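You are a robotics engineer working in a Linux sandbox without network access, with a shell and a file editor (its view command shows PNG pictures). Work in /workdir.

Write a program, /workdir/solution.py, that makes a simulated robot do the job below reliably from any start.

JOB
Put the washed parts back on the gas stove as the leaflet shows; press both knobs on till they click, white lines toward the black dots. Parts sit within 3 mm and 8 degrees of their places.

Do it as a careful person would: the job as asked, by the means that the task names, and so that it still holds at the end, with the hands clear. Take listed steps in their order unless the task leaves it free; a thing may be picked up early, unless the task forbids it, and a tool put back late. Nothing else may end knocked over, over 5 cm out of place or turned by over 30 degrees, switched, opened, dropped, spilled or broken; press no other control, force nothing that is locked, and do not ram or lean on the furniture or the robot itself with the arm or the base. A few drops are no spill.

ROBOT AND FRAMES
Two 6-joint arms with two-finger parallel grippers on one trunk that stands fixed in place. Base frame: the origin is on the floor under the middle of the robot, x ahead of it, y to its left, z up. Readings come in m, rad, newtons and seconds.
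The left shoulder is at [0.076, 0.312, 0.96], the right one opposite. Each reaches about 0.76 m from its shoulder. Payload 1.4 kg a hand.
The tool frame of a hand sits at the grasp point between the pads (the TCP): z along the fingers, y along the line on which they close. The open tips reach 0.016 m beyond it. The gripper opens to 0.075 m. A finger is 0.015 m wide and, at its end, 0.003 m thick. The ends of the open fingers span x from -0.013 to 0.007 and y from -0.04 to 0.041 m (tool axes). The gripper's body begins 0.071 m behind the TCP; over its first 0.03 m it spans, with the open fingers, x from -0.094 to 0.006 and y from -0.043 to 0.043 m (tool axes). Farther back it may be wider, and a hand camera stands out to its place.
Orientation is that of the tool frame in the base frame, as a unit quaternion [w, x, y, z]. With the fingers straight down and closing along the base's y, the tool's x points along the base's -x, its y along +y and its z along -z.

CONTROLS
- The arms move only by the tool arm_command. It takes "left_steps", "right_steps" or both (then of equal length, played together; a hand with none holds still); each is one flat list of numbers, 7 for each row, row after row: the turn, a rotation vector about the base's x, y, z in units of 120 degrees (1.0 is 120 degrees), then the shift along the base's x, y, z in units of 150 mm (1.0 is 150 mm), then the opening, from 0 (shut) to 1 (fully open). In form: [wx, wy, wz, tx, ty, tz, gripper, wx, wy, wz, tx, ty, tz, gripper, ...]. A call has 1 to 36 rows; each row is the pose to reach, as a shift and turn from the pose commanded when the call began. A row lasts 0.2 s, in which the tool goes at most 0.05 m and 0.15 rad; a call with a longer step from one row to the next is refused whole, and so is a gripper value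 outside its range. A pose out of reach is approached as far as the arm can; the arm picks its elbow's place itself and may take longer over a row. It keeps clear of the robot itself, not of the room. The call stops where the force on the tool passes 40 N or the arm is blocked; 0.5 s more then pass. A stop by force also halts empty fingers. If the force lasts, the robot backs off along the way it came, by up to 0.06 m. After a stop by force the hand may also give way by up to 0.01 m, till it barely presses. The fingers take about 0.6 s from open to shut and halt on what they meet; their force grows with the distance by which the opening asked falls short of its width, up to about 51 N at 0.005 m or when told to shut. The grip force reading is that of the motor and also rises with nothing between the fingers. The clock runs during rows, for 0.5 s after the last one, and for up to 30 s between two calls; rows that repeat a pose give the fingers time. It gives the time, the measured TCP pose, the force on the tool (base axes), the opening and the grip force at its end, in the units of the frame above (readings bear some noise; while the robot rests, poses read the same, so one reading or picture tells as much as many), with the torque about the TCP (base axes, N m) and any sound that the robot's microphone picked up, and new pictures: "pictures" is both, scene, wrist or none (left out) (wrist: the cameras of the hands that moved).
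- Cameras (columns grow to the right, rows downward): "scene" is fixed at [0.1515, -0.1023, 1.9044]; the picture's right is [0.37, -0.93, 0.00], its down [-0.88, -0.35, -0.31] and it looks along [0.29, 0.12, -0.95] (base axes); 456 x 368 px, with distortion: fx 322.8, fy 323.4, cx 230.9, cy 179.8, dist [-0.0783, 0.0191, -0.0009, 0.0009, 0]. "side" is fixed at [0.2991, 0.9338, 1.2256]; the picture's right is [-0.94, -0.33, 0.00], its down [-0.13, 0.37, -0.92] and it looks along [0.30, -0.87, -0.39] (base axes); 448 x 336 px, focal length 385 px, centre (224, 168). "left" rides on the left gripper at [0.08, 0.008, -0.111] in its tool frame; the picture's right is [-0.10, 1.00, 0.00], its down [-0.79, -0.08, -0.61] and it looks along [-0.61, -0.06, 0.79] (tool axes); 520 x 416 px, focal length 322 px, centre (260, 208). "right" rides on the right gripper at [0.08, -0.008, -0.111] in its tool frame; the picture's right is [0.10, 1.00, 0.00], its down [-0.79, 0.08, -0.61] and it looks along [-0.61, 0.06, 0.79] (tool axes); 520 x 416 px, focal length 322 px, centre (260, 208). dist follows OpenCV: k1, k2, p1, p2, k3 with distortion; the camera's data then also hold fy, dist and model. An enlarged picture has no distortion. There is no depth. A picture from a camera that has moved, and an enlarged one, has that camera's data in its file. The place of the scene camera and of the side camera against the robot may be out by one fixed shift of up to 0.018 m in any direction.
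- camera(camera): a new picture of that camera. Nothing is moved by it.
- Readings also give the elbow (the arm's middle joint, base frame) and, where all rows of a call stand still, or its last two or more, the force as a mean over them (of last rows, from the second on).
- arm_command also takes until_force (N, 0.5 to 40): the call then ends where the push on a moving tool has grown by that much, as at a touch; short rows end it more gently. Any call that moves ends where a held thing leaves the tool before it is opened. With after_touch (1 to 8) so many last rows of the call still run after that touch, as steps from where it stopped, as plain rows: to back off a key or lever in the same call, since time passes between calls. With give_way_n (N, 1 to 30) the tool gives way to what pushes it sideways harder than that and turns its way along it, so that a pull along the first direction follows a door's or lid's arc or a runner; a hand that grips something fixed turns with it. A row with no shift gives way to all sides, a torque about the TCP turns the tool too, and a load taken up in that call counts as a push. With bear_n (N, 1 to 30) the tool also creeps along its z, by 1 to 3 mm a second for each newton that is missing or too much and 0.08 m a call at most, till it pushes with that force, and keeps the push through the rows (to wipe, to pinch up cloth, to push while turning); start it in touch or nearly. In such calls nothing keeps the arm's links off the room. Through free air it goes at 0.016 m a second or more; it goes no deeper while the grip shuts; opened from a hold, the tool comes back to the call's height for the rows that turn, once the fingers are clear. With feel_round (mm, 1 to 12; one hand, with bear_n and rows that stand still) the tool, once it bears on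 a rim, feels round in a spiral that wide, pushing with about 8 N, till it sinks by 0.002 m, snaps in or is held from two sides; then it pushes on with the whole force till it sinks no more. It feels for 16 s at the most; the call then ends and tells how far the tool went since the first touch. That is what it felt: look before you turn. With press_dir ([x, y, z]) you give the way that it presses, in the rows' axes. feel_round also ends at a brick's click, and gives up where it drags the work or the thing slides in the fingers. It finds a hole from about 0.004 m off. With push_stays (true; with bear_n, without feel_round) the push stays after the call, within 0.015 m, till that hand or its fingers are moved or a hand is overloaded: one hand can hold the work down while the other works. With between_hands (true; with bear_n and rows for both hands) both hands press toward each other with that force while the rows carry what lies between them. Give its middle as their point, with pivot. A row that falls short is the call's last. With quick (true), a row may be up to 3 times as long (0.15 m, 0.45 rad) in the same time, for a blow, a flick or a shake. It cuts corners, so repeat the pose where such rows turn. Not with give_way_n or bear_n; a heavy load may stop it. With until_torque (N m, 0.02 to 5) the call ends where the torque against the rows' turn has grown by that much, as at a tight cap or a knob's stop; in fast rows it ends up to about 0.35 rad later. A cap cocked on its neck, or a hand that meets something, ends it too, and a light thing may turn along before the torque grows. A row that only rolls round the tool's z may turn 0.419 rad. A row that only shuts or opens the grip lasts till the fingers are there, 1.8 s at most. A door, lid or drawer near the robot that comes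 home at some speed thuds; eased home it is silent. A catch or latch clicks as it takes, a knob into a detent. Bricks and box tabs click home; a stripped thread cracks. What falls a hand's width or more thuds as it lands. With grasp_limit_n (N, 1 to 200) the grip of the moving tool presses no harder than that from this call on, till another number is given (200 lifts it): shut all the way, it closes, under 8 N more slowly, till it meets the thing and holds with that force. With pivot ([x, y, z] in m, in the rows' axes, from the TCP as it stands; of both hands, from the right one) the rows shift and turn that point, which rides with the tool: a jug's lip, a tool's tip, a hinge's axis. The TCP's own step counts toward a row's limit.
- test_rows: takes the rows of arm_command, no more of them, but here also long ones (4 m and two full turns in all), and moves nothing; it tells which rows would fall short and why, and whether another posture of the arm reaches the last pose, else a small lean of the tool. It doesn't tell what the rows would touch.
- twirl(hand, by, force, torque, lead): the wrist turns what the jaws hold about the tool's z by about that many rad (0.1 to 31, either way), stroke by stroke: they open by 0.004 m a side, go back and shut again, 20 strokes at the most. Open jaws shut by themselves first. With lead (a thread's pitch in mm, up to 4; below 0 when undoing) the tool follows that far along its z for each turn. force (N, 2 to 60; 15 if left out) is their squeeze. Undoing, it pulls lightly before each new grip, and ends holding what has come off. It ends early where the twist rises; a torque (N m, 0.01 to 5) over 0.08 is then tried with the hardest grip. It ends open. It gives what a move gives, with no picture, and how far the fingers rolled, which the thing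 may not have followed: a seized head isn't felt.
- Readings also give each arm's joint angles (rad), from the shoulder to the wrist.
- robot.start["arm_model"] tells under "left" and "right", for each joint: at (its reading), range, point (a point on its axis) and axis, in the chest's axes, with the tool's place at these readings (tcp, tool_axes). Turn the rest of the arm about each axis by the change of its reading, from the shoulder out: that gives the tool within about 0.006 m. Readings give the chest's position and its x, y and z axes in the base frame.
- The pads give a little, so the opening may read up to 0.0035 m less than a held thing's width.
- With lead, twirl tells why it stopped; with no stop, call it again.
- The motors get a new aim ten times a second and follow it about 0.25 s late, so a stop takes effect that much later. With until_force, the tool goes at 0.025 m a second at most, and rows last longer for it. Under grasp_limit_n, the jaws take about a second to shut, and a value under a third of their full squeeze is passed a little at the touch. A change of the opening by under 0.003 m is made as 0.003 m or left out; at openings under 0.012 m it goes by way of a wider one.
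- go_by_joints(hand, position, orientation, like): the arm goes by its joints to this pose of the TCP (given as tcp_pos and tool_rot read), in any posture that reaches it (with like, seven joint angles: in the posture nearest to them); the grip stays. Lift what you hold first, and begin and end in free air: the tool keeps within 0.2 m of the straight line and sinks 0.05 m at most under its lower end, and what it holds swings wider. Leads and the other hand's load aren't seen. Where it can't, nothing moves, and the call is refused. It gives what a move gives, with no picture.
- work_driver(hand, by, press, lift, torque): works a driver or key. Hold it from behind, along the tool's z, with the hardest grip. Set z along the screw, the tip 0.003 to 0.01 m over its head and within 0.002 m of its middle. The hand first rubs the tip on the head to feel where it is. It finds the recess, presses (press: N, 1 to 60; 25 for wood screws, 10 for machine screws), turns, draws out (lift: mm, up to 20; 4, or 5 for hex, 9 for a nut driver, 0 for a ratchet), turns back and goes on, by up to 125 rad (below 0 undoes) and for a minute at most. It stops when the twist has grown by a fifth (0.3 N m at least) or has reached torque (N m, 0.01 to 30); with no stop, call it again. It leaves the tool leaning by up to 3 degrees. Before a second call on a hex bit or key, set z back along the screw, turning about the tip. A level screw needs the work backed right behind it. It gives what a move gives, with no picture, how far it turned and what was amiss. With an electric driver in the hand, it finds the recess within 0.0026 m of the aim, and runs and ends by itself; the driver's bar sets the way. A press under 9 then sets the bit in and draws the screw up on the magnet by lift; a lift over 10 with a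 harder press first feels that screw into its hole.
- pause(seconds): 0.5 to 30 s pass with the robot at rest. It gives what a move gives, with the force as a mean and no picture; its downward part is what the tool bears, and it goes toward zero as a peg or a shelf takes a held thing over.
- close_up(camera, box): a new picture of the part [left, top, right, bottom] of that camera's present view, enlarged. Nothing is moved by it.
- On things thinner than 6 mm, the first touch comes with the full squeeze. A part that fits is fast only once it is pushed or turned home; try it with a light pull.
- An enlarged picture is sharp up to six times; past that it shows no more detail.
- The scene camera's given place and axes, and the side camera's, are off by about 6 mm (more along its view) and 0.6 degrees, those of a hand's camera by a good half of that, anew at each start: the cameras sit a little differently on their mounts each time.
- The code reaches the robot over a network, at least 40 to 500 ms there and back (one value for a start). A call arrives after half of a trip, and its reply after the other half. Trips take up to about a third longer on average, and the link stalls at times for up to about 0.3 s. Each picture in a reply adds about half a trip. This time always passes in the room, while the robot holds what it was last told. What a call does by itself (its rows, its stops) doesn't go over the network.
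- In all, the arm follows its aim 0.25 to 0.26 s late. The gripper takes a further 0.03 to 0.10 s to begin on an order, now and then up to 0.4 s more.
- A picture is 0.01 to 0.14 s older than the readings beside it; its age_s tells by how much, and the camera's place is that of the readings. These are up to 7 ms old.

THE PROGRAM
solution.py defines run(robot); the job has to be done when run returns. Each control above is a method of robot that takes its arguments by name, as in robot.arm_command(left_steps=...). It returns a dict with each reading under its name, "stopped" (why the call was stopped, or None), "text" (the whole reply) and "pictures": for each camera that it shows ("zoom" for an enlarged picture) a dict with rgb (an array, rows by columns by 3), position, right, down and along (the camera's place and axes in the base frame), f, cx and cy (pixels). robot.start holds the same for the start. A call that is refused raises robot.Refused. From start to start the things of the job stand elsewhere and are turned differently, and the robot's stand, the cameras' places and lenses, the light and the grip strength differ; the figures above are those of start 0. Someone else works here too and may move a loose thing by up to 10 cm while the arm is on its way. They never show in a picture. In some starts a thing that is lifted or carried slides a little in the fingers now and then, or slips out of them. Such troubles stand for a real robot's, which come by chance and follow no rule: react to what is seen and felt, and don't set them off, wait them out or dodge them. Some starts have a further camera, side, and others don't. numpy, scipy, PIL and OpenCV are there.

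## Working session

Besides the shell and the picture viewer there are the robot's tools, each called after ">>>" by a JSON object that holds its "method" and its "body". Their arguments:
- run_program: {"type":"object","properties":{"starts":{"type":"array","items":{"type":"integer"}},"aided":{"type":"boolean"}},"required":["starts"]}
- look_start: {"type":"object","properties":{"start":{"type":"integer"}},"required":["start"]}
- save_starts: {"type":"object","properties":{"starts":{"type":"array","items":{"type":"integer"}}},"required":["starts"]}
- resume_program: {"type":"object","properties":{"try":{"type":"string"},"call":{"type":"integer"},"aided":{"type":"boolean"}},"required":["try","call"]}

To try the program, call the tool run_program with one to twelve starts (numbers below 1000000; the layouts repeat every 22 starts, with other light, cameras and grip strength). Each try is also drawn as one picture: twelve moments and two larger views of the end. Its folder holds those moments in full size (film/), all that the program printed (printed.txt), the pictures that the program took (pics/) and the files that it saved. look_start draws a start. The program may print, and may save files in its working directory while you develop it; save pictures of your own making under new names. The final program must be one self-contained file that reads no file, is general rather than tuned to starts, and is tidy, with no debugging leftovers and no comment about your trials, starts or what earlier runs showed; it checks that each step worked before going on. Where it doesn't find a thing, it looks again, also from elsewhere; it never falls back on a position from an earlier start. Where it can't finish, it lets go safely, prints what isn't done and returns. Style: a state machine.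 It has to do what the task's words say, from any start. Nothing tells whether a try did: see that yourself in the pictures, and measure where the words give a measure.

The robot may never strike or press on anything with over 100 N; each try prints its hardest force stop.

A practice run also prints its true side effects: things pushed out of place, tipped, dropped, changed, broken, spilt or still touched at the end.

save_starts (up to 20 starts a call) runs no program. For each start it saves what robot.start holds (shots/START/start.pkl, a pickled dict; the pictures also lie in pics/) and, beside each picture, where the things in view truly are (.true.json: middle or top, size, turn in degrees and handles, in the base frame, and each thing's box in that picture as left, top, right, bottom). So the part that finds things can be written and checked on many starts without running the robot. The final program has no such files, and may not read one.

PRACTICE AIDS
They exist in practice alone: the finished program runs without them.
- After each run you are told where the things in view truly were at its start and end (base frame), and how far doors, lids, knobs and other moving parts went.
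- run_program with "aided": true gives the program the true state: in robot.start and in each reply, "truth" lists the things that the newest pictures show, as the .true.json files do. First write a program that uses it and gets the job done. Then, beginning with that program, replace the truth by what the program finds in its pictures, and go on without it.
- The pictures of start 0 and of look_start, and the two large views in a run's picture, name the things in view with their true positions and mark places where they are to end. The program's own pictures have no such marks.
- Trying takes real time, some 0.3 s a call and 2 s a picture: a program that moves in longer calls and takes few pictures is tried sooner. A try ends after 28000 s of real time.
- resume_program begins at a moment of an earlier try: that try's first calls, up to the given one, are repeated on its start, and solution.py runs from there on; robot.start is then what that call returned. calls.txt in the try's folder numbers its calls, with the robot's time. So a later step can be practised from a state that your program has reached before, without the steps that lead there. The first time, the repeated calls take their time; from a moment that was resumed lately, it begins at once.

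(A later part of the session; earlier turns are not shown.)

```bash
cd /workdir; cat src/g_find.py; cat dev/log.py dev/spy.py build.sh
```

```text
# ---------------------------------------------------------------- finding things

WORK_AREA = (0.33, 0.87), (-0.74, 0.62)
SURVEY_SCALE = 900          # pixels per metre on the table


def survey_boxes(picture):
    """Overlapping parts of the scene camera's view that together cover the work area."""
    view = View(picture)
    spots = lattice(*WORK_AREA, (TABLE_HEIGHT,), 0.03)
    local = (spots - view.eye) @ view.camera[:3, :3]
    pixels = cv2.projectPoints(local, np.zeros(3), np.zeros(3),
                               np.array([[view.focal, 0, view.centre[0]], [0, view.focal, view.centre[1]], [0, 0, 1]]),
                               np.array(picture.get("dist", np.zeros(5)), float))[0][:, 0]
    half = view.size / 2 * view.scale(spots.mean(0)) / SURVEY_SCALE
    middles = lattice(*zip(half, view.size - half), (0,), 6)[:, :2]
    covers = np.all(abs(middles[:, None] - pixels) < 0.9 * half, 2)
    left, worth, boxes = covers.any(0), 1 / np.maximum(covers.sum(0), 1), []
    while left.any():
        best = np.argmax(covers[:, left] @ worth[left] ** 2)
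        left &= ~covers[best]
        boxes.append(np.r_[middles[best] - half, middles[best] + half].tolist())
    return boxes


def mosaic(pictures):
    """Enlarged pictures of one camera, joined into one that looks straight down."""
    tiles = [View(picture) for picture in pictures]
    eye, (xs, ys) = tiles[0].eye, WORK_AREA
    size = np.array([np.ptp(ys) + 0.04, np.ptp(xs) + 0.04]) * SURVEY_SCALE
    whole = View(dict(position=eye, right=(0, -1, 0), down=(-1, 0, 0), along=(0, 0, -1), f=SURVEY_SCALE * (eye[2] - TABLE_HEIGHT),
                      cx=(ys[1] + 0.02 - eye[1]) * SURVEY_SCALE, cy=(xs[1] + 0.02 - eye[0]) * SURVEY_SCALE,
                      rgb=np.zeros((int(size[1]), int(size[0]), 3), np.float32)))
    grid = np.dstack(np.meshgrid(*map(np.arange, whole.size)))
    rays = np.dstack([(grid - whole.centre) / whole.focal, np.ones(grid.shape[:2])]) @ whole.camera[:3, :3].T
    total, weights = np.zeros_like(whole.rgb), np.full(grid.shape[:2], 1e-6, np.float32)
    for tile in tiles:
        pixels = tile.project(eye + rays).astype(np.float32)
        weight = np.clip(np.minimum(pixels, tile.size - 1 - pixels).min(2), 0, 60) ** 2
        logs = np.log(cv2.remap(tile.rgb, pixels, None, cv2.INTER_CUBIC) + np.float32(25))
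        shared = (weight > 4) & (weights > 4)
        if shared.sum() > 500:
            logs += np.median(total[shared] / weights[shared, None] - logs[shared])
        total += logs * weight[..., None]
        weights += weight
    whole.rgb = np.where(weights[..., None] > 0.01, np.exp(total / weights[..., None]) - 25, 100).astype(np.float32)
    return whole


def at_height(T, view, z):
    """A pose slid along the camera's ray to a height."""
    ray = T[:3, 3] - view.eye
    return shifted(T, ray * (z - T[2, 3]) / ray[2])


def matches(shape, guesses, view, reach, cell):
    """Each guess slid across the picture to where it fits best: (score, pose) pairs, the best first."""
    found = [(score, shifted(T, view.camera[:3, :2] @ shift / view.scale(T[:3, 3])))
             for T in guesses for score, shift in best_shifts(shape, T, view, reach, cell)]
    return sorted(found, key=lambda pair: -pair[0])


def find_stove(view):
    guesses = [pose((0.6, 0, TABLE_HEIGHT + STOVE_HEIGHT + dz), about_z(yaw * DEG))
               for yaw in range(-24, 25, 3) for dz in (-0.02, 0.02)]
    starts = [T for _, T in matches(STOVE, guesses, view, 0.35, 4 * MM)[:4]]
    return best_fit(STOVE, starts, [view], spread(20, 30, 0.01, 3), 8 * MM)


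def refind_stove(stove, views, doubt):
    """Fit the stove in pictures from a camera whose pose is in doubt by this covariance."""
    sigma, error = spread(20, 20, 4, 4), np.sqrt(np.trace(doubt[:3, :3]))
    fit = refine(STOVE, stove, views, sigma, window=np.clip(2 * error, 2.5 * MM, 8 * MM), rounds=12)
    if fit.score > 0.6 or (fit.score > 0.45 and error < 3 * MM):
        return fit
    steps = np.random.default_rng(0).multivariate_normal(np.zeros(6), doubt + np.diag(spread(2, 2, 0.5, 0.5) ** 2), 80)
    found = [(score, swung(T, views[0], shift)) for T in (nudged(stove, step) for step in steps)
             for score, shift in best_shifts(STOVE, T, views[0], np.clip(2 * error, 0.01, 0.05), 3 * MM)]
    starts = [refine(STOVE, T, views, sigma, window=10 * MM).pose for _, T in sorted(found, key=lambda pair: -pair[0])[:6]]
    return best_fit(STOVE, starts + [fit.pose], views, sigma, 5 * MM)


def find_boards(view, stove):
    """The best fitting board on each side of the stove."""
    boards = []
    for side in (1, -1):
        middle = apply(stove, (-0.04, 0.335 * side, BOARD_HEIGHT - STOVE_HEIGHT))
        guesses = [pose(middle, about_z(yaw_of(stove) + yaw * DEG)) for yaw in range(-30, 31, 2)]
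        starts = [T for _, T in matches(BOARD_EDGES, guesses, view, 0.12, 3 * MM)[:5]]
        boards.append(best_fit(BOARD_EDGES, starts, [view], spread(10, 1, 0.01, 3), 6 * MM))
    return boards


def stances(kind, spot, tilts):
    """The ways in which a part may rest on a spot of the ground, tipped to any side by the tilts."""
    tips = [turn(tilt * DEG * np.array([np.cos(a), np.sin(a), 0])) for tilt in tilts
            for a in np.linspace(0, 2 * np.pi, int(1 + 22 * np.sin(tilt * DEG)), endpoint=False)]
    turns = [R @ about_z(yaw * DEG) for R in tips for yaw in (range(0, 180, 20) if kind is KNOB else (0,))]
    return [pose(spot - np.r_[(R @ kind.middle)[:2], (kind.core.sparse_cloud @ R.T)[:, 2].min()], R) for R in turns]


def white_line_ahead(view, T):
    """Above zero where the knob's fin is brighter at its front end than at its back."""
    ahead, behind = (np.median(view.colours(apply(T, lattice(xs, (-1, 1), (24,)) * MM))) for xs in ((4, 15), (-15, -4)))
    return ahead - behind


def slots_high(kind, view, T):
    """Above zero where the dark slots in a crown's wall lie nearer to its top than to its bottom."""
    eye = apply(inverse(T), view.eye)
    angles = np.arctan2(eye[1], eye[0]) + np.linspace(-0.8, 0.8, 160)
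    stripes = []
    for z in (12.3 * MM, 3.7 * MM):
        shades = view.colours(apply(T, np.c_[kind.radius * np.cos(angles), kind.radius * np.sin(angles), z + 0 * angles]))[:, :1]
        stripes.append(np.mean(abs(shades - cv2.blur(shades, (1, 31)))))
    return np.log(stripes[0] / stripes[1])


def colour_fits(kind, view, T):
    """Whether the picture shows brass if, and only if, the part is a crown."""
    a = np.arange(24) * np.pi / 12
    radius = 0.8 * kind.core.cloud[:, 0].max()
    red, _, blue = np.median(view.colours(apply(T, np.c_[radius * np.cos(a), radius * np.sin(a), 5 * MM + 0 * a])), 0)
    warmth = red - blue + 0.6 * max(red - 5.0, 0)    # glare bleaches the colour
    return warmth > 0.5 or blue > 5.3 if kind in CROWNS else warmth < 0.68


def right_way_up(kind, fit, view, sigma):
    """A fit of a disc, turned over if it looks more like that."""
    over = refine(kind.shape, fit.pose @ pose(UP * (16 if kind in CROWNS else 6.5) * MM, turn([np.pi, 0, 0])), [view], sigma, window=1.5 * MM)
    upper, lower = sorted((fit, over), key=lambda f: tilt_of(f.pose))
    return lower if (slots_high(kind, view, upper.pose) < -0.3 if kind in CROWNS else lower.merit > upper.merit + 5) else upper


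def with_yaw(kind, fit, view, sigma):
    """From a fit of a part's core, the fit of the whole part at its best yaw."""
    if not kind.period:
        return fit
    yaws = (0, 180) if kind is KNOB else range(0, 360, 6)
    guesses = [fit.pose @ pose(rotation=about_z(yaw * DEG)) for yaw in yaws]
    if kind is KNOB:
        fits = [refine(kind.shape, T, [view], sigma, window=1.5 * MM) for T in guesses]
        return max(fits, key=lambda f: f.merit + 30 * white_line_ahead(view, f.pose))
    guesses.sort(key=lambda T: -refine(kind.shape, T, [view], sigma, rounds=1, window=2.5 * MM).merit)
    return best_fit(kind.shape, guesses[:4], [view], sigma, 2.5 * MM)


def mirrored(kind, T, view):
    """A disc tipped the other way about the line of sight, where it looks much the same."""
    top = apply(T, UP * kind.shape.cloud[:, 2].max())
    R = turn(np.pi * (top - view.eye) / length(top - view.eye))
    return pose(top - R @ top, R) @ T


def recognise(kind, view, guesses, reach, sigma, effort=7):
    """The best fit of a small part near the guesses, marked down if its colour is wrong."""
    starts = [T for _, T in matches(kind.core, guesses, view, reach, 1.5 * MM)[:effort ** 2]]
    fit = best_fit(kind.core, starts, [view], sigma, 3 * MM)
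    if not kind.period:
        fit = max(fit, refine(kind.core, mirrored(kind, fit.pose, view), [view], sigma, window=2 * MM), key=lambda f: f.credit)
    fit = with_yaw(kind, polish(kind.core, fit, [view], sigma, np.minimum(spread(3, 5, 7, 5), 1.2 * sigma), 3 * effort), view, sigma)
    return fit if colour_fits(kind, view, fit.pose) else Fit(fit.pose, fit.score / 2, fit.merit / 3)


def track(kind, view, guess, sigma):
    """Fit a part whose pose is known within sigma."""
    starts = [guess] + [swung(guess, view, shift) for _, shift in best_shifts(kind.shape, guess, view, 3 * sigma[0], MM, 2)]
    fit = best_fit(kind.shape, starts, [view], sigma, 2.5 * MM, guess)
    return polish(kind.shape, fit, [view], sigma, 0.7 * sigma, 10, guess)


def peaks(scores, least, gap):
    """The pixels of a map's peaks, the highest first."""
    while True:
        _, score, _, at = cv2.minMaxLoc(scores)
        if score < least:
            return
        cv2.circle(scores, at, gap, 0.0, -1)
        yield np.array(at, float)


def round_spots(view, level):
    """Pixels at which a picture that looks straight down shows something like a circle."""
    directions = view.field(2)
    scores = np.zeros(directions.shape[:2], np.float32)
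    for radius in np.arange(11, 35, 1.5) * MM * view.scale(np.array([*view.eye[:2], level])) / 2:
        v, u = np.mgrid[-20:21, -20:21]
        ring, angle = np.exp(-2 * (np.hypot(u, v) - radius) ** 2), 2 * np.arctan2(v, u)
        match = sum(cv2.filter2D(directions[..., k], -1, ring * wave(angle) / ring.sum()) for k, wave in enumerate((np.cos, np.sin)))
        scores = np.maximum(scores, match)
    return [2 * pixel for pixel in peaks(scores, 0.15, 7)]


def changed_spots(view, before, explained):
    """Pixels at which a picture differs most from an earlier one, other than round the explained points."""
    change = cv2.GaussianBlur(np.log(view.rgb + 25) - np.log(before.rgb + 25), (0, 0), 1.5)
    change = abs(change - np.median(change, (0, 1))).max(2)
    for pixel in view.project(explained):
        cv2.circle(change, tuple(np.rint(pixel).astype(int).tolist()), 7, 0.0, -1)
    return list(peaks(cv2.GaussianBlur(change, (0, 0), 8), 0.15, 35))


def find_supports(view, spots, reach):
    """Fits of a pan support round the spots, in a picture that looks straight down."""
    fits = []
    for spot in spots:
        guesses = [pose(spot, about_z(yaw * DEG)) for yaw in range(0, 90, 3)]
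        fits += [(SUPPORT, fit_support(T, [view], 6 * MM)) for _, T in matches(SUPPORT.shape, guesses, view, reach, 3 * MM)[:3]]
    return fits


def grounded(kind, T, view, ground):
    """A pose slid along the camera's ray until the part rests on the ground."""
    return at_height(T, view, T[2, 3] - ground.drop(apply(T, kind.shape.sparse_cloud)))


def find_small_parts(view, kinds, spots):
    """Fits of each kind at each spot, as (kind, fit) pairs. A spot that is well explained is done with."""
    found = []
    for spot in spots:
        if not any(fit.merit > 110 and flat_distance(fit.pose[:3, 3], spot) < kind.radius for kind, fit in found):
            found += [(kind, recognise(kind, view, stances(kind, spot, (0, 30) if kind is KNOB else (0, 25, 50)),
                                       10 * MM, spread(5, 2, 6, 10), 3 if kind is KNOB else 2)) for kind in kinds]
    return found


def claim_one_thing(kind, T, other, other_pose):
    """Whether two parts at these poses would be the same thing in a picture from above."""
    return (kind is SUPPORT) == (other is SUPPORT) and flat_distance(T[:3, 3], other_pose[:3, 3]) < (0.1 if kind is SUPPORT else 0.033)


def share_out(found, wanted):
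    """The best fits that claim no thing twice, for a list of wanted kinds."""
    chosen, wanted = [], list(wanted)
    for kind, fit in sorted(found, key=lambda pair: -pair[1].merit):
        taken = any(claim_one_thing(kind, fit.pose, other, its.pose) for other, its in chosen)
        if kind in wanted and not taken and fit.merit > 35 and fit.score > 0.4:
            wanted.remove(kind)
            chosen.append((kind, fit))
    return chosen


def fit_support(guess, views, reach):
    """Fit a pan support, whose thin bars can hold a fit one edge off, from many starts."""
    sigma = spread(8, 5, 4, 4)
    tips = [np.array([0, 0, 0, x, y, z]) * DEG for x, y, z in itertools.product((-4, 0, 4), (-4, 0, 4), (-2, 0, 2))]
    starts = [T for _, T in matches(SUPPORT.shape, [nudged(guess, tip) for tip in tips], views[0], reach, 2 * MM)[:5]]
    fit = best_fit(SUPPORT.shape, starts, views, sigma, 4 * MM, guess)
    return polish(SUPPORT.shape, fit, views, sigma, spread(3, 3, 2, 1.5), 12, guess)



import base64, zlib, builtins, traceback
_LOG=open('log.txt','w')
def print(*a): builtins.print(*a,file=_LOG,flush=True)
_U=spread(1,1,1,1)
def _fmt(v,n=1): return '['+' '.join(f'{x:.{n}f}' for x in v)+']'
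class Dev(Job):
    stop_after=None
    def note(s,what,fit=None,ref=None,view=None,kind=None):
        n=len(s.robot.calls); txt=f'  #{n} {what}'
        if fit is not None:
            if fit.score: txt+=f' s{fit.score:.2f} m{fit.merit:.0f}'
            if ref is not None: txt+=' '+_fmt(difference(fit.pose,ref)/_U)
            if kind is not None: txt+=f' tilt{tilt_of(fit.pose)/DEG:.0f}'
        print(txt)
        if view is not None:
            s.shots.append(dict(n=n,what=what,jpg=cv2.imencode('.png',view.rgb)[1],focal=view.focal,centre=view.centre,camera=view.camera,reported=view.reported,
              kind=kind.name if kind else None,pose=None if fit is None else fit.pose,ref=ref,tool=s.arm.tool,width=s.arm.width,stove=s.table.stove,hold=s.hold,part=s.table.parts.index(s.part) if s.part else -1,
              others=[p.pose for p in s.table.parts]))
    def overview(s):
        v=Job.overview(s); s.overviews.append(dict(n=len(s.robot.calls),png=cv2.imencode('.png',np.clip(v.rgb,0,255).round().astype(np.uint8))[1],camera=v.camera,focal=v.focal,centre=v.centre)); return v
    def snapshot(s,state):
        idx=lambda l,x: None if x is None or x not in l else list(l).index(x)
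        t=s.table; g=s.grasp
        return dict(state=state.__name__,n=len(s.robot.calls),
          arms=[{k:v for k,v in a.__dict__.items() if k not in('robot','reply','lens','calibration')}|dict(cal=dict(a.calibration.__dict__),lens=(a.lens.camera,a.lens.focal,a.lens.centre,a.lens.size)) for a in s.arms],
          parked=[a in s.parked for a in s.arms],calibrated=[a in s.calibrated for a in s.arms],
          table=t and dict(stove=t.stove,boards=t.boards,first_cloud=t.first_cloud,parts=[{k:v for k,v in p.__dict__.items() if k!='kind'} for p in t.parts]),
          part=t and idx(t.parts,s.part),arm=idx(s.arms,s.arm),
          grasp=g and s.part and g.grip in s.part.kind.grips and dict(g.__dict__,arm=idx(s.arms,g.arm),grip=idx(s.part.kind.grips,g.grip)),
          origin=s.route and s.route.origin,
          rest={k:v for k,v in s.__dict__.items() if k not in('robot','arms','parked','calibrated','table','part','arm','grasp','route','shots','snaps','overviews') and not callable(v)})
    def restore(s,robot,d):
        s.robot=robot; s.arms=[]
        for x in d['arms']:
            a=Arm.__new__(Arm); x=dict(x); cal=x.pop('cal'); lens=x.pop('lens'); a.__dict__.update(x); a.robot=robot; a.reply=robot.start
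            a.calibration=Calibration(a.base); a.calibration.__dict__.update(cal); a.lens=View.__new__(View); a.lens.camera,a.lens.focal,a.lens.centre,a.lens.size=lens; s.arms.append(a)
        s.parked={a for a,p in zip(s.arms,d['parked']) if p}; s.calibrated={a for a,p in zip(s.arms,d['calibrated']) if p}
        s.table=Table(d['table']['stove'],d['table']['boards']); s.table.first_cloud=d['table']['first_cloud']
        if d.get('first'): s.table.first_view=overview_view(d['first'])
        for p,x in zip(s.table.parts,d['table']['parts']): p.__dict__.update(x)
        s.part=None if d['part'] is None else s.table.parts[d['part']]; s.arm=None if d['arm'] is None else s.arms[d['arm']]
        g=d['grasp']; s.grasp=Grasp(**dict(g,arm=s.arms[g['arm']],grip=s.part.kind.grips[g['grip']])) if g else None
        s.__dict__.update(d['rest']); s.route=None
        if s.part:
            was=s.part.pose
            if was is None: s.part.pose=pose(d['origin'])
            s.route=Route(s.table,s.arms,s.part); s.part.pose=was
        robot.calls+=[None]*d['n']
        return getattr(s,d['state'])
    def go(s,state):
        s.shots=[]; s.snaps=[]; s.overviews=[]; events=[]
        try:
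            while state:
                s.snaps.append(pickle.dumps(s.snapshot(state)))
                t=next((c['reply']['t'] for c in s.robot.calls[::-1] if c and 't' in c['reply']),0)
                name=state.__name__
                if name=='look': print('==',s.part.name,s.arm.name,f't{t:.0f}')
                extra=''
                if name in('approach','carry','align'):
                    H=s.grasp.tool if name=='approach' else s.hold
                    extra=f' g{s.part.kind.grips.index(s.grasp.grip)} lean{np.arccos(-H[2,2])/DEG:.0f} w{s.arm.width:.1f} F{_fmt(s.arm.force,0)} '+(f'c{s.grasp.cost:.1f} tw{length(difference(s.grasp.tool,s.grasp.shut)[3:])/DEG:.0f}' if name=='approach' else s.place_name if name=='align' else '')
                if name in('retry','recover','let_go','start_afresh') or name=='survey' and s.table: events.append(f"{name[:3]}{s.table.parts.index(s.part) if s.part else ''}")
                print(f'#{len(s.robot.calls)} {name}{extra}')
                state=s.step(state)
                if state and s.stop_after and s.stop_after(state): break
        except Exception: print(traceback.format_exc()); builtins.print(traceback.format_exc()[-600:])
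        finally:
            if s.table: builtins.print('seated',''.join('X' if p.seated else '.' for p in s.table.parts),'tries',''.join('%x'%p.tries for p in s.table.parts),*events[:25])
            s.robot.dump(); pickle.dump(dict(shots=s.shots,snaps=s.snaps,overviews=s.overviews),open('log.pkl','wb'))
def overview_view(o):
    v=View.__new__(View); v.rgb=cv2.imdecode(o['png'],1).astype(np.float32); v.focal=o['focal']; v.centre=o['centre']; v.camera=v.reported=o['camera']
    v.size=np.array(v.rgb.shape[1::-1]); v._slopes={}; v._fields={}; v.screens=[]; return v
RESUME=None
def run(robot):
    robot=Spy(robot)
    if RESUME:
        job=Dev.__new__(Dev); job.go(job.restore(robot,pickle.loads(zlib.decompress(base64.b64decode(RESUME)))))
    else:
        job=Dev(robot); job.go(job.wake)
import pickle, time as _time
np.set_printoptions(precision=4,suppress=True,linewidth=200)
class Spy:
    def __init__(s,robot):
        s.robot=robot; s.start=robot.start; s.Refused=robot.Refused; s.calls=[]; s.t0=_time.time(); s.wait=0
    def __getattr__(s,name):
        f=getattr(s.robot,name)
        def g(**kw):
            t=_time.time(); r=f(**kw); s.wait+=_time.time()-t
            s.calls.append(dict(name=name,kw=kw,wall=_time.time()-t,reply={k:v for k,v in r.items() if k not in('pictures',)}))
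            odd=[l for l in r['text'].split('\n') if not l.startswith(('left','right','t:','chest','stops so'))]
            if name=='arm_command' and odd: print('  !',len(s.calls),odd)
            return r
        return g
    def dump(s):
        pickle.dump(s.calls,open('calls.pkl','wb')); print('wall',round(_time.time()-s.t0),'waited',round(s.wait),'cpu',round(_time.process_time()))
#!/bin/bash
# usage: build.sh [dev files...]   (no dev files: the clean final program, with the #D lines stripped)
cd /workdir
if [ $# -gt 0 ]; then cat src/*.py "$@" > solution.py; else cat src/*.py | grep -v '  #D$' > solution.py; fi
python -m py_compile solution.py && wc -l solution.py
```

```bash
cd /workdir; cat src/h_plan.py src/e_terrain.py
```

```text
# ---------------------------------------------------------------- what is where

@dataclass(eq=False)
class Part:
    kind: Kind
    burner: int                 # 1 for the left one, -1 for the right one
    pose: np.ndarray = None     # None while it is in the hand or not found
    seated: bool = False
    clicked: bool = False
    tries: int = 0
    lost_at: list = field(default_factory=list)         # where it left the hand
    not_found_at: list = field(default_factory=list)    # where a hand went for it in vain

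    @property
    def name(self):
        return f"{self.kind.name} of the {'left' if self.burner > 0 else 'right'} burner"

    @property
    def middle(self):
        return apply(self.pose, self.kind.middle)

    def ruled_out(self, spot):
        return sum(flat_distance(spot, tried) < 0.025 for tried in self.not_found_at) >= 2


class Table:
    """The stove, the boards and the parts, as far as they have been seen."""
    REST = np.array([-0.115, 0, 0])     # free space on the stove's top, where a part can change hands or grips

    def __init__(self, stove, boards):
        self.stove, self.boards = stove, boards
        self.level = stove[2, 3] - STOVE_HEIGHT
        self.parts = [Part(kind, burner) for step in LEAFLET for kind, burner in zip(step, (1, -1))]
        self.first_view = self.first_cloud = None

    def seat(self, part):
        return self.stove @ pose(np.add(part.kind.seat, (0, part.burner * BURNER_Y * MM, 0)))

    def rest(self, part):
        return self.stove @ pose(self.REST - UP * part.kind.shape.cloud[:, 2].min())

    def in_place(self, part):
        miss = difference(part.pose, self.seat(part))
        askew = abs(wrap(yaw_of(part.pose) - yaw_of(self.stove), part.kind.period)) if part.kind.period else 0
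        if part.kind is KNOB:
            return part.clicked and length(miss[:3]) < 8 * MM
        level = tilt_of(part.pose) < (1.8 if part.kind is SUPPORT else 4) * DEG
        return level and length(miss[:2]) < 4.5 * MM and miss[2] < 1.8 * MM and askew < 7 * DEG

    def beneath(self, part):
        """The parts that this one is stacked on."""
        stacked = part.kind in CROWNS + CAPS
        return [other for other in self.parts if stacked and other.seated and other.burner == part.burner]

    def ground(self):
        """The wide level faces on which a part may lie."""
        terrain = Terrain(self.level)
        terrain.add_slab(apply(self.stove, np.array(PLATE) * MM))
        for board in self.boards:
            terrain.add_slab(apply(board, np.array(BOARD) * MM))
        return terrain

    def terrain(self, *without):
        terrain = self.ground()
        terrain.add_cloud(apply(self.stove, STOVE.cloud))
        for board in self.boards:
            terrain.add_slab(apply(board, np.array(SOCKET) * MM))
        for part in self.parts:
            if part.pose is not None and part not in without:
                terrain.add_cloud(apply(part.pose, part.kind.shape.cloud))
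        return terrain

    def cloud(self, parts):
        return np.vstack([np.zeros((0, 3))] + [apply(part.pose, part.kind.shape.sparse_cloud) for part in parts if part.pose is not None])

    def unclaimed(self, spots):
        known = [part.middle for part in self.parts if part.pose is not None and part.kind is not SUPPORT]
        return [spot for spot in spots if all(flat_distance(spot, middle) > 0.03 for middle in known)]

    def locate(self, view):
        """Find all parts that are not seated in a picture from above; else give each its likeliest spot."""
        ground = self.ground()
        seated = [part for part in self.parts if part.seated]
        loose = [part for part in self.parts if not part.seated]

        def on_ground(pixel):
            floor = ground.under(view.on_level(pixel, self.level + 0.03))[2]
            return view.on_level(pixel, floor + 0.018) - 0.018 * UP

        def beside_stove(spot):
            x, y, _ = apply(inverse(self.stove), spot)
            return -0.27 < x < 0.24 and abs(y) < 0.57 and (abs(y) > 0.2 or x < -0.15)

        def credible(kind, fit):
            mistaken = any(claim_one_thing(kind, fit.pose, part.kind, part.pose) for part in seated if kind not in CROWNS + CAPS
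                           or part.kind in CAPS or (part.kind in CROWNS and kind in CROWNS))
            return not mistaken and not any(part.ruled_out(apply(fit.pose, kind.middle)) for part in loose if part.kind is kind)

        changes = []
        if self.first_view:
            explained = np.vstack([self.first_cloud, self.cloud(seated)])
            changes = [on_ground(pixel) for pixel in changed_spots(view, self.first_view, explained)[:6]]
        leads = changes + [ground.under(part.middle) for part in loose if part.pose is not None]
        leads += [spot for part in loose for spot in part.lost_at]
        rounds = [on_ground(pixel) for pixel in round_spots(view, self.level + 0.026)]
        rounds = [spot for spot in rounds if beside_stove(spot) or any(flat_distance(spot, lead) < 0.05 for lead in leads)][:30]
        kinds = [part.kind for part in loose]
        found = find_small_parts(view, list(dict.fromkeys(kind for kind in kinds if kind is not SUPPORT)), rounds + leads)
        if SUPPORT in kinds:
            sides = [apply(self.stove, (0, 0.4 * side, BOARD_HEIGHT / 2 - STOVE_HEIGHT)) for side in (1, -1)]
            found += find_supports(view, sides, 0.2) + find_supports(view, [self.stove[:3, 3]] if seated else [], 0.22)
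        for part in loose:
            part.pose = None
        chosen = share_out([pair for pair in found if credible(*pair)], kinds)
        for kind, fit in sorted(chosen, key=lambda pair: -pair[1].pose[1, 3]):
            free = [part for part in loose if part.kind is kind and part.pose is None]
            alone = sum(other is kind for other, _ in chosen) < len(free) == 2
            part = free[int(alone and fit.pose[1, 3] < self.stove[1, 3])]
            part.pose = grounded(kind, fit.pose, view, ground)
            print(f"  found {part.name} s{fit.score:.2f} m{fit.merit:.0f} t{tilt_of(fit.pose)/DEG:.0f}", (difference(part.pose, self.stove)[:3] / MM).round())  #D
        if self.first_view is None:
            self.first_view, self.first_cloud = view, self.cloud(loose)
        for part in (part for part in loose if part.pose is None):
            spots = self.unclaimed(changes[:2]) + part.lost_at + self.unclaimed(leads + rounds)
            part.pose = next((stances(part.kind, spot, (0,))[0] for spot in spots if not part.ruled_out(spot)), None)
            print(f"  guessed {part.name}", None if part.pose is None else (difference(part.pose, self.stove)[:3] / MM).round())  #D


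# ---------------------------------------------------------------- how to move a part

LEANS, HEADINGS = np.arange(-40, 71, 5), np.arange(0, 360, 10)
YAWS = np.array([pose(rotation=about_z(heading * DEG)) for heading in HEADINGS])
WRIST_TURNS = np.array([pose(rotation=wrist_rotation(0, *np.array(angles) * DEG))
                        for angles in itertools.product(range(-60, 81, 10), range(-60, 61, 15), range(-105, 106, 15))])
CHANGE_OF_HAND, CHANGE_OF_GRIP, TIPPING = 1.0, 2.5, 9.0     # costs of detours, in the units of an arm's strain


def backed(tools, distance):
    return tools @ pose((0, 0, -distance))


def tool_costs(arm, tools, opening, terrain, rise):
    """How awkward it is to open or shut the hand at each pose, with the way there and away."""
    costs = arm.strain(tools) + 0.3 * (arm.strain(shifted(tools, rise * UP)) + arm.strain(backed(tools, 0.04)))
    fine = np.isfinite(costs)
    if fine.any():
        room = np.min([terrain.clearance(apply(backed(tools[fine], back), hand_cloud(round(opening))))
                       for back in (0, 0.012, 0.03)], 0)
        costs[fine] += np.where(room < -1.5 * MM, np.inf, 2 * np.maximum(1 - room / (6 * MM), 0) ** 2)
    return costs


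@lru_cache(None)
def holds(grip, twist=(0, 0)):
    """Tool poses in a part's frame by lean and heading, and what each costs in itself."""
    tools = np.array([YAWS @ grip.tool(0, lean, twist) for lean in LEANS])
    costs = np.where(np.isin(HEADINGS, grip.headings), grip.cost, np.inf) + ((LEANS[:, None] - 15) / 40) ** 2
    return tools, costs + (twist != (0, 0)) * (0.7 + (length(twist) / 15) ** 2 / 2)


@dataclass
class Grasp:
    arm: Arm
    grip: Grip
    opening: float
    tool: np.ndarray            # where the open hand goes, in the part's frame
    shut: np.ndarray            # where it is in that frame once the part has followed the jaws
    cost: float


class Route:
    """Plans how a part gets to its seat: straight there, or by way of the rest on the stove's top."""

    def __init__(self, table, arms, part):
        self.table, self.arms, self.part, kind = table, arms, part, part.kind
        self.origin = table.ground().under(part.middle)
        self.rise = kind.entry + 0.012
        self.around = table.terrain(part)
        self.places = {"seat": table.seat(part), "rest": table.rest(part)}
        self.terrains = {"seat": table.terrain(part, *table.beneath(part)), "rest": self.around}
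        self.costs = {(name, arm, grip): self.hold_costs(arm, grip, (0, 0), self.places[name], self.terrains[name])
                      for name in self.places for arm in arms for grip in kind.grips}
        alike = HEADINGS % round(kind.period / DEG) == 0 if kind.period else HEADINGS >= 0
        self.remaining = {"seat": np.where(alike, 0, np.inf), "rest": np.full(len(HEADINGS), np.inf)}
        for _ in range(0 if kind is SUPPORT else 2):
            ways = [(self.costs["rest", arm, grip], self.onward(arm, grip) + holds(grip)[1]) for arm in arms for grip in kind.grips]
            self.remaining["rest"] = CHANGE_OF_GRIP + np.min([[(np.roll(there, -k, -1) + on).min() for k in range(len(HEADINGS))]
                                                              for there, on in ways], 0)

    def hold_costs(self, arm, grip, twist, place, terrain):
        tools, own = holds(grip, twist)
        costs, allowed = own.copy(), np.isfinite(own)
        costs[allowed] = tool_costs(arm, place @ tools[allowed], self.opening(grip, twist), terrain, self.rise)
        return costs

    def opening(self, grip, twist):
        return min(75, grip.opening + 0.5 * length(twist))

    def onward(self, arm, grip):
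        """For each hold, the cost of the best way on from there."""
        tools = holds(grip)[0]
        tipping = TIPPING + np.arccos(-tools[..., 2, 2]) / (10 * DEG)
        return np.min([tipping] + [np.roll(self.costs[name, arm, grip], -k, -1) + cost for name, costs in self.remaining.items()
                                   for k, cost in enumerate(costs)], 0)

    def best_grasp(self, present):
        """The best way to take the part where it lies now; None if it is out of reach."""
        best = None
        for arm, grip in itertools.product(self.arms, self.part.kind.grips):
            onward = self.onward(arm, grip) + CHANGE_OF_HAND * (present not in (arm, None))
            for twist in ((0, 0), *grip.twists):
                tools, own = holds(grip, twist)
                if best is None or (own + onward).min() < best.cost:
                    total = self.hold_costs(arm, grip, twist, self.part.pose, self.around) + own + onward
                    at = np.unravel_index(np.argmin(total), total.shape)
                    if total[at] < (best.cost if best else np.inf):
                        best = Grasp(arm, grip, self.opening(grip, twist), tools[at], holds(grip)[0][at], total[at])
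        return best

    def cost_at(self, name, grasp, tools):
        return tool_costs(grasp.arm, tools, grasp.grip.opening, self.terrains[name], self.rise)

    def best_place(self, grasp, hold, names):
        """Where to put the part, now that it is held so: the place's name and the part's pose there."""
        options = []
        for name in names:
            costs = self.remaining[name] + self.cost_at(name, grasp, self.places[name] @ YAWS @ hold)
            options.append((costs.min(), name, self.places[name] @ YAWS[np.argmin(costs)]))
        cost, name, place = min(options, key=lambda option: option[0])
        return (name, place) if np.isfinite(cost) else ("rest", self.most_upright(grasp, hold))

    def most_upright(self, grasp, hold):
        """A pose in which the part can be let go so that it tips as upright as this hold allows."""
        kind, options = self.part.kind, []
        for spot in [self.origin] + [apply(self.table.stove, Table.REST)] * (kind is not SUPPORT):
            azimuth = np.arctan2(*(spot - grasp.arm.base)[1::-1])
            places = pose(rotation=about_z(azimuth)) @ WRIST_TURNS @ inverse(hold)
            lowest = apply(places, kind.shape.sparse_cloud)[..., 2].min(1)
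            places = shifted(places, spot - np.c_[apply(places, kind.middle[None])[:, 0, :2], lowest])
            costs = self.cost_at("rest", grasp, places @ hold) + (np.arccos(np.clip(places[:, 2, 2], -1, 1)) / (15 * DEG)) ** 2
            options.append((costs.min(), places[np.argmin(costs)]))
        cost, place = min(options, key=lambda option: option[0])
        return place if np.isfinite(cost) else None

# ---------------------------------------------------------------- room to move

class Terrain:
    """A map of heights over the table, for finding how near points come to anything on it."""
    CELL = 2 * MM
    CORNER = np.array([0.1, -0.9])
    SIZE = (500, 900)
    RADII = np.array([0, 1, 2, 3, 5, 8, 12])

    def __init__(self, level):
        self.heights = np.full(self.SIZE, level, np.float32)

    def cells(self, points):
        index = np.rint((points[..., :2] - self.CORNER) / self.CELL).astype(int)
        return np.clip(index[..., 0], 0, self.SIZE[0] - 1), np.clip(index[..., 1], 0, self.SIZE[1] - 1)

    def add_slab(self, corners):
        mask = np.zeros(self.SIZE, np.uint8)
        cv2.fillConvexPoly(mask, np.stack(self.cells(corners)[::-1], 1).astype(np.int32), 1)
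        np.maximum(self.heights, corners[:, 2].max(), out=self.heights, where=mask > 0)

    def add_cloud(self, points):
        np.maximum.at(self.heights, self.cells(points), points[:, 2])

    @cached_property
    def grown(self):
        """The heights with everything made wider by each of the radii."""
        return np.dstack([cv2.dilate(self.heights, cv2.getStructuringElement(cv2.MORPH_ELLIPSE, (2 * r + 1,) * 2))
                          for r in self.RADII])

    @cached_property
    def shrunk(self):
        return cv2.erode(self.heights, np.ones((7, 7), np.uint8))

    def clearance(self, points):
        """The least distance to the terrain over each set of points; below zero if inside it."""
        above = points[..., 2:] - self.grown[self.cells(points)]
        return np.maximum(above, np.where(self.RADII > 0, (self.RADII - 0.5) * self.CELL, -1)).min((-1, -2))

    def lift(self, points):
        """How far each set of points has to rise to be over all that is near it."""
        return (self.grown[(*self.cells(points), -1)] - points[..., 2]).max(-1)

    def clearance_below(self, points):
        return float((points[:, 2] - self.grown[(*self.cells(points), 1)]).min())

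    def drop(self, points):
        """How far the points can fall, edges of the terrain not counted."""
        return float((points[:, 2] - self.shrunk[self.cells(points)]).min())

    def under(self, point):
        return point - UP * self.drop(point[None])
```

```bash
cd /workdir; ./build.sh dev/spy.py dev/log.py; cp -r src /tmp/src_v4
```

```text
2077 solution.py
```

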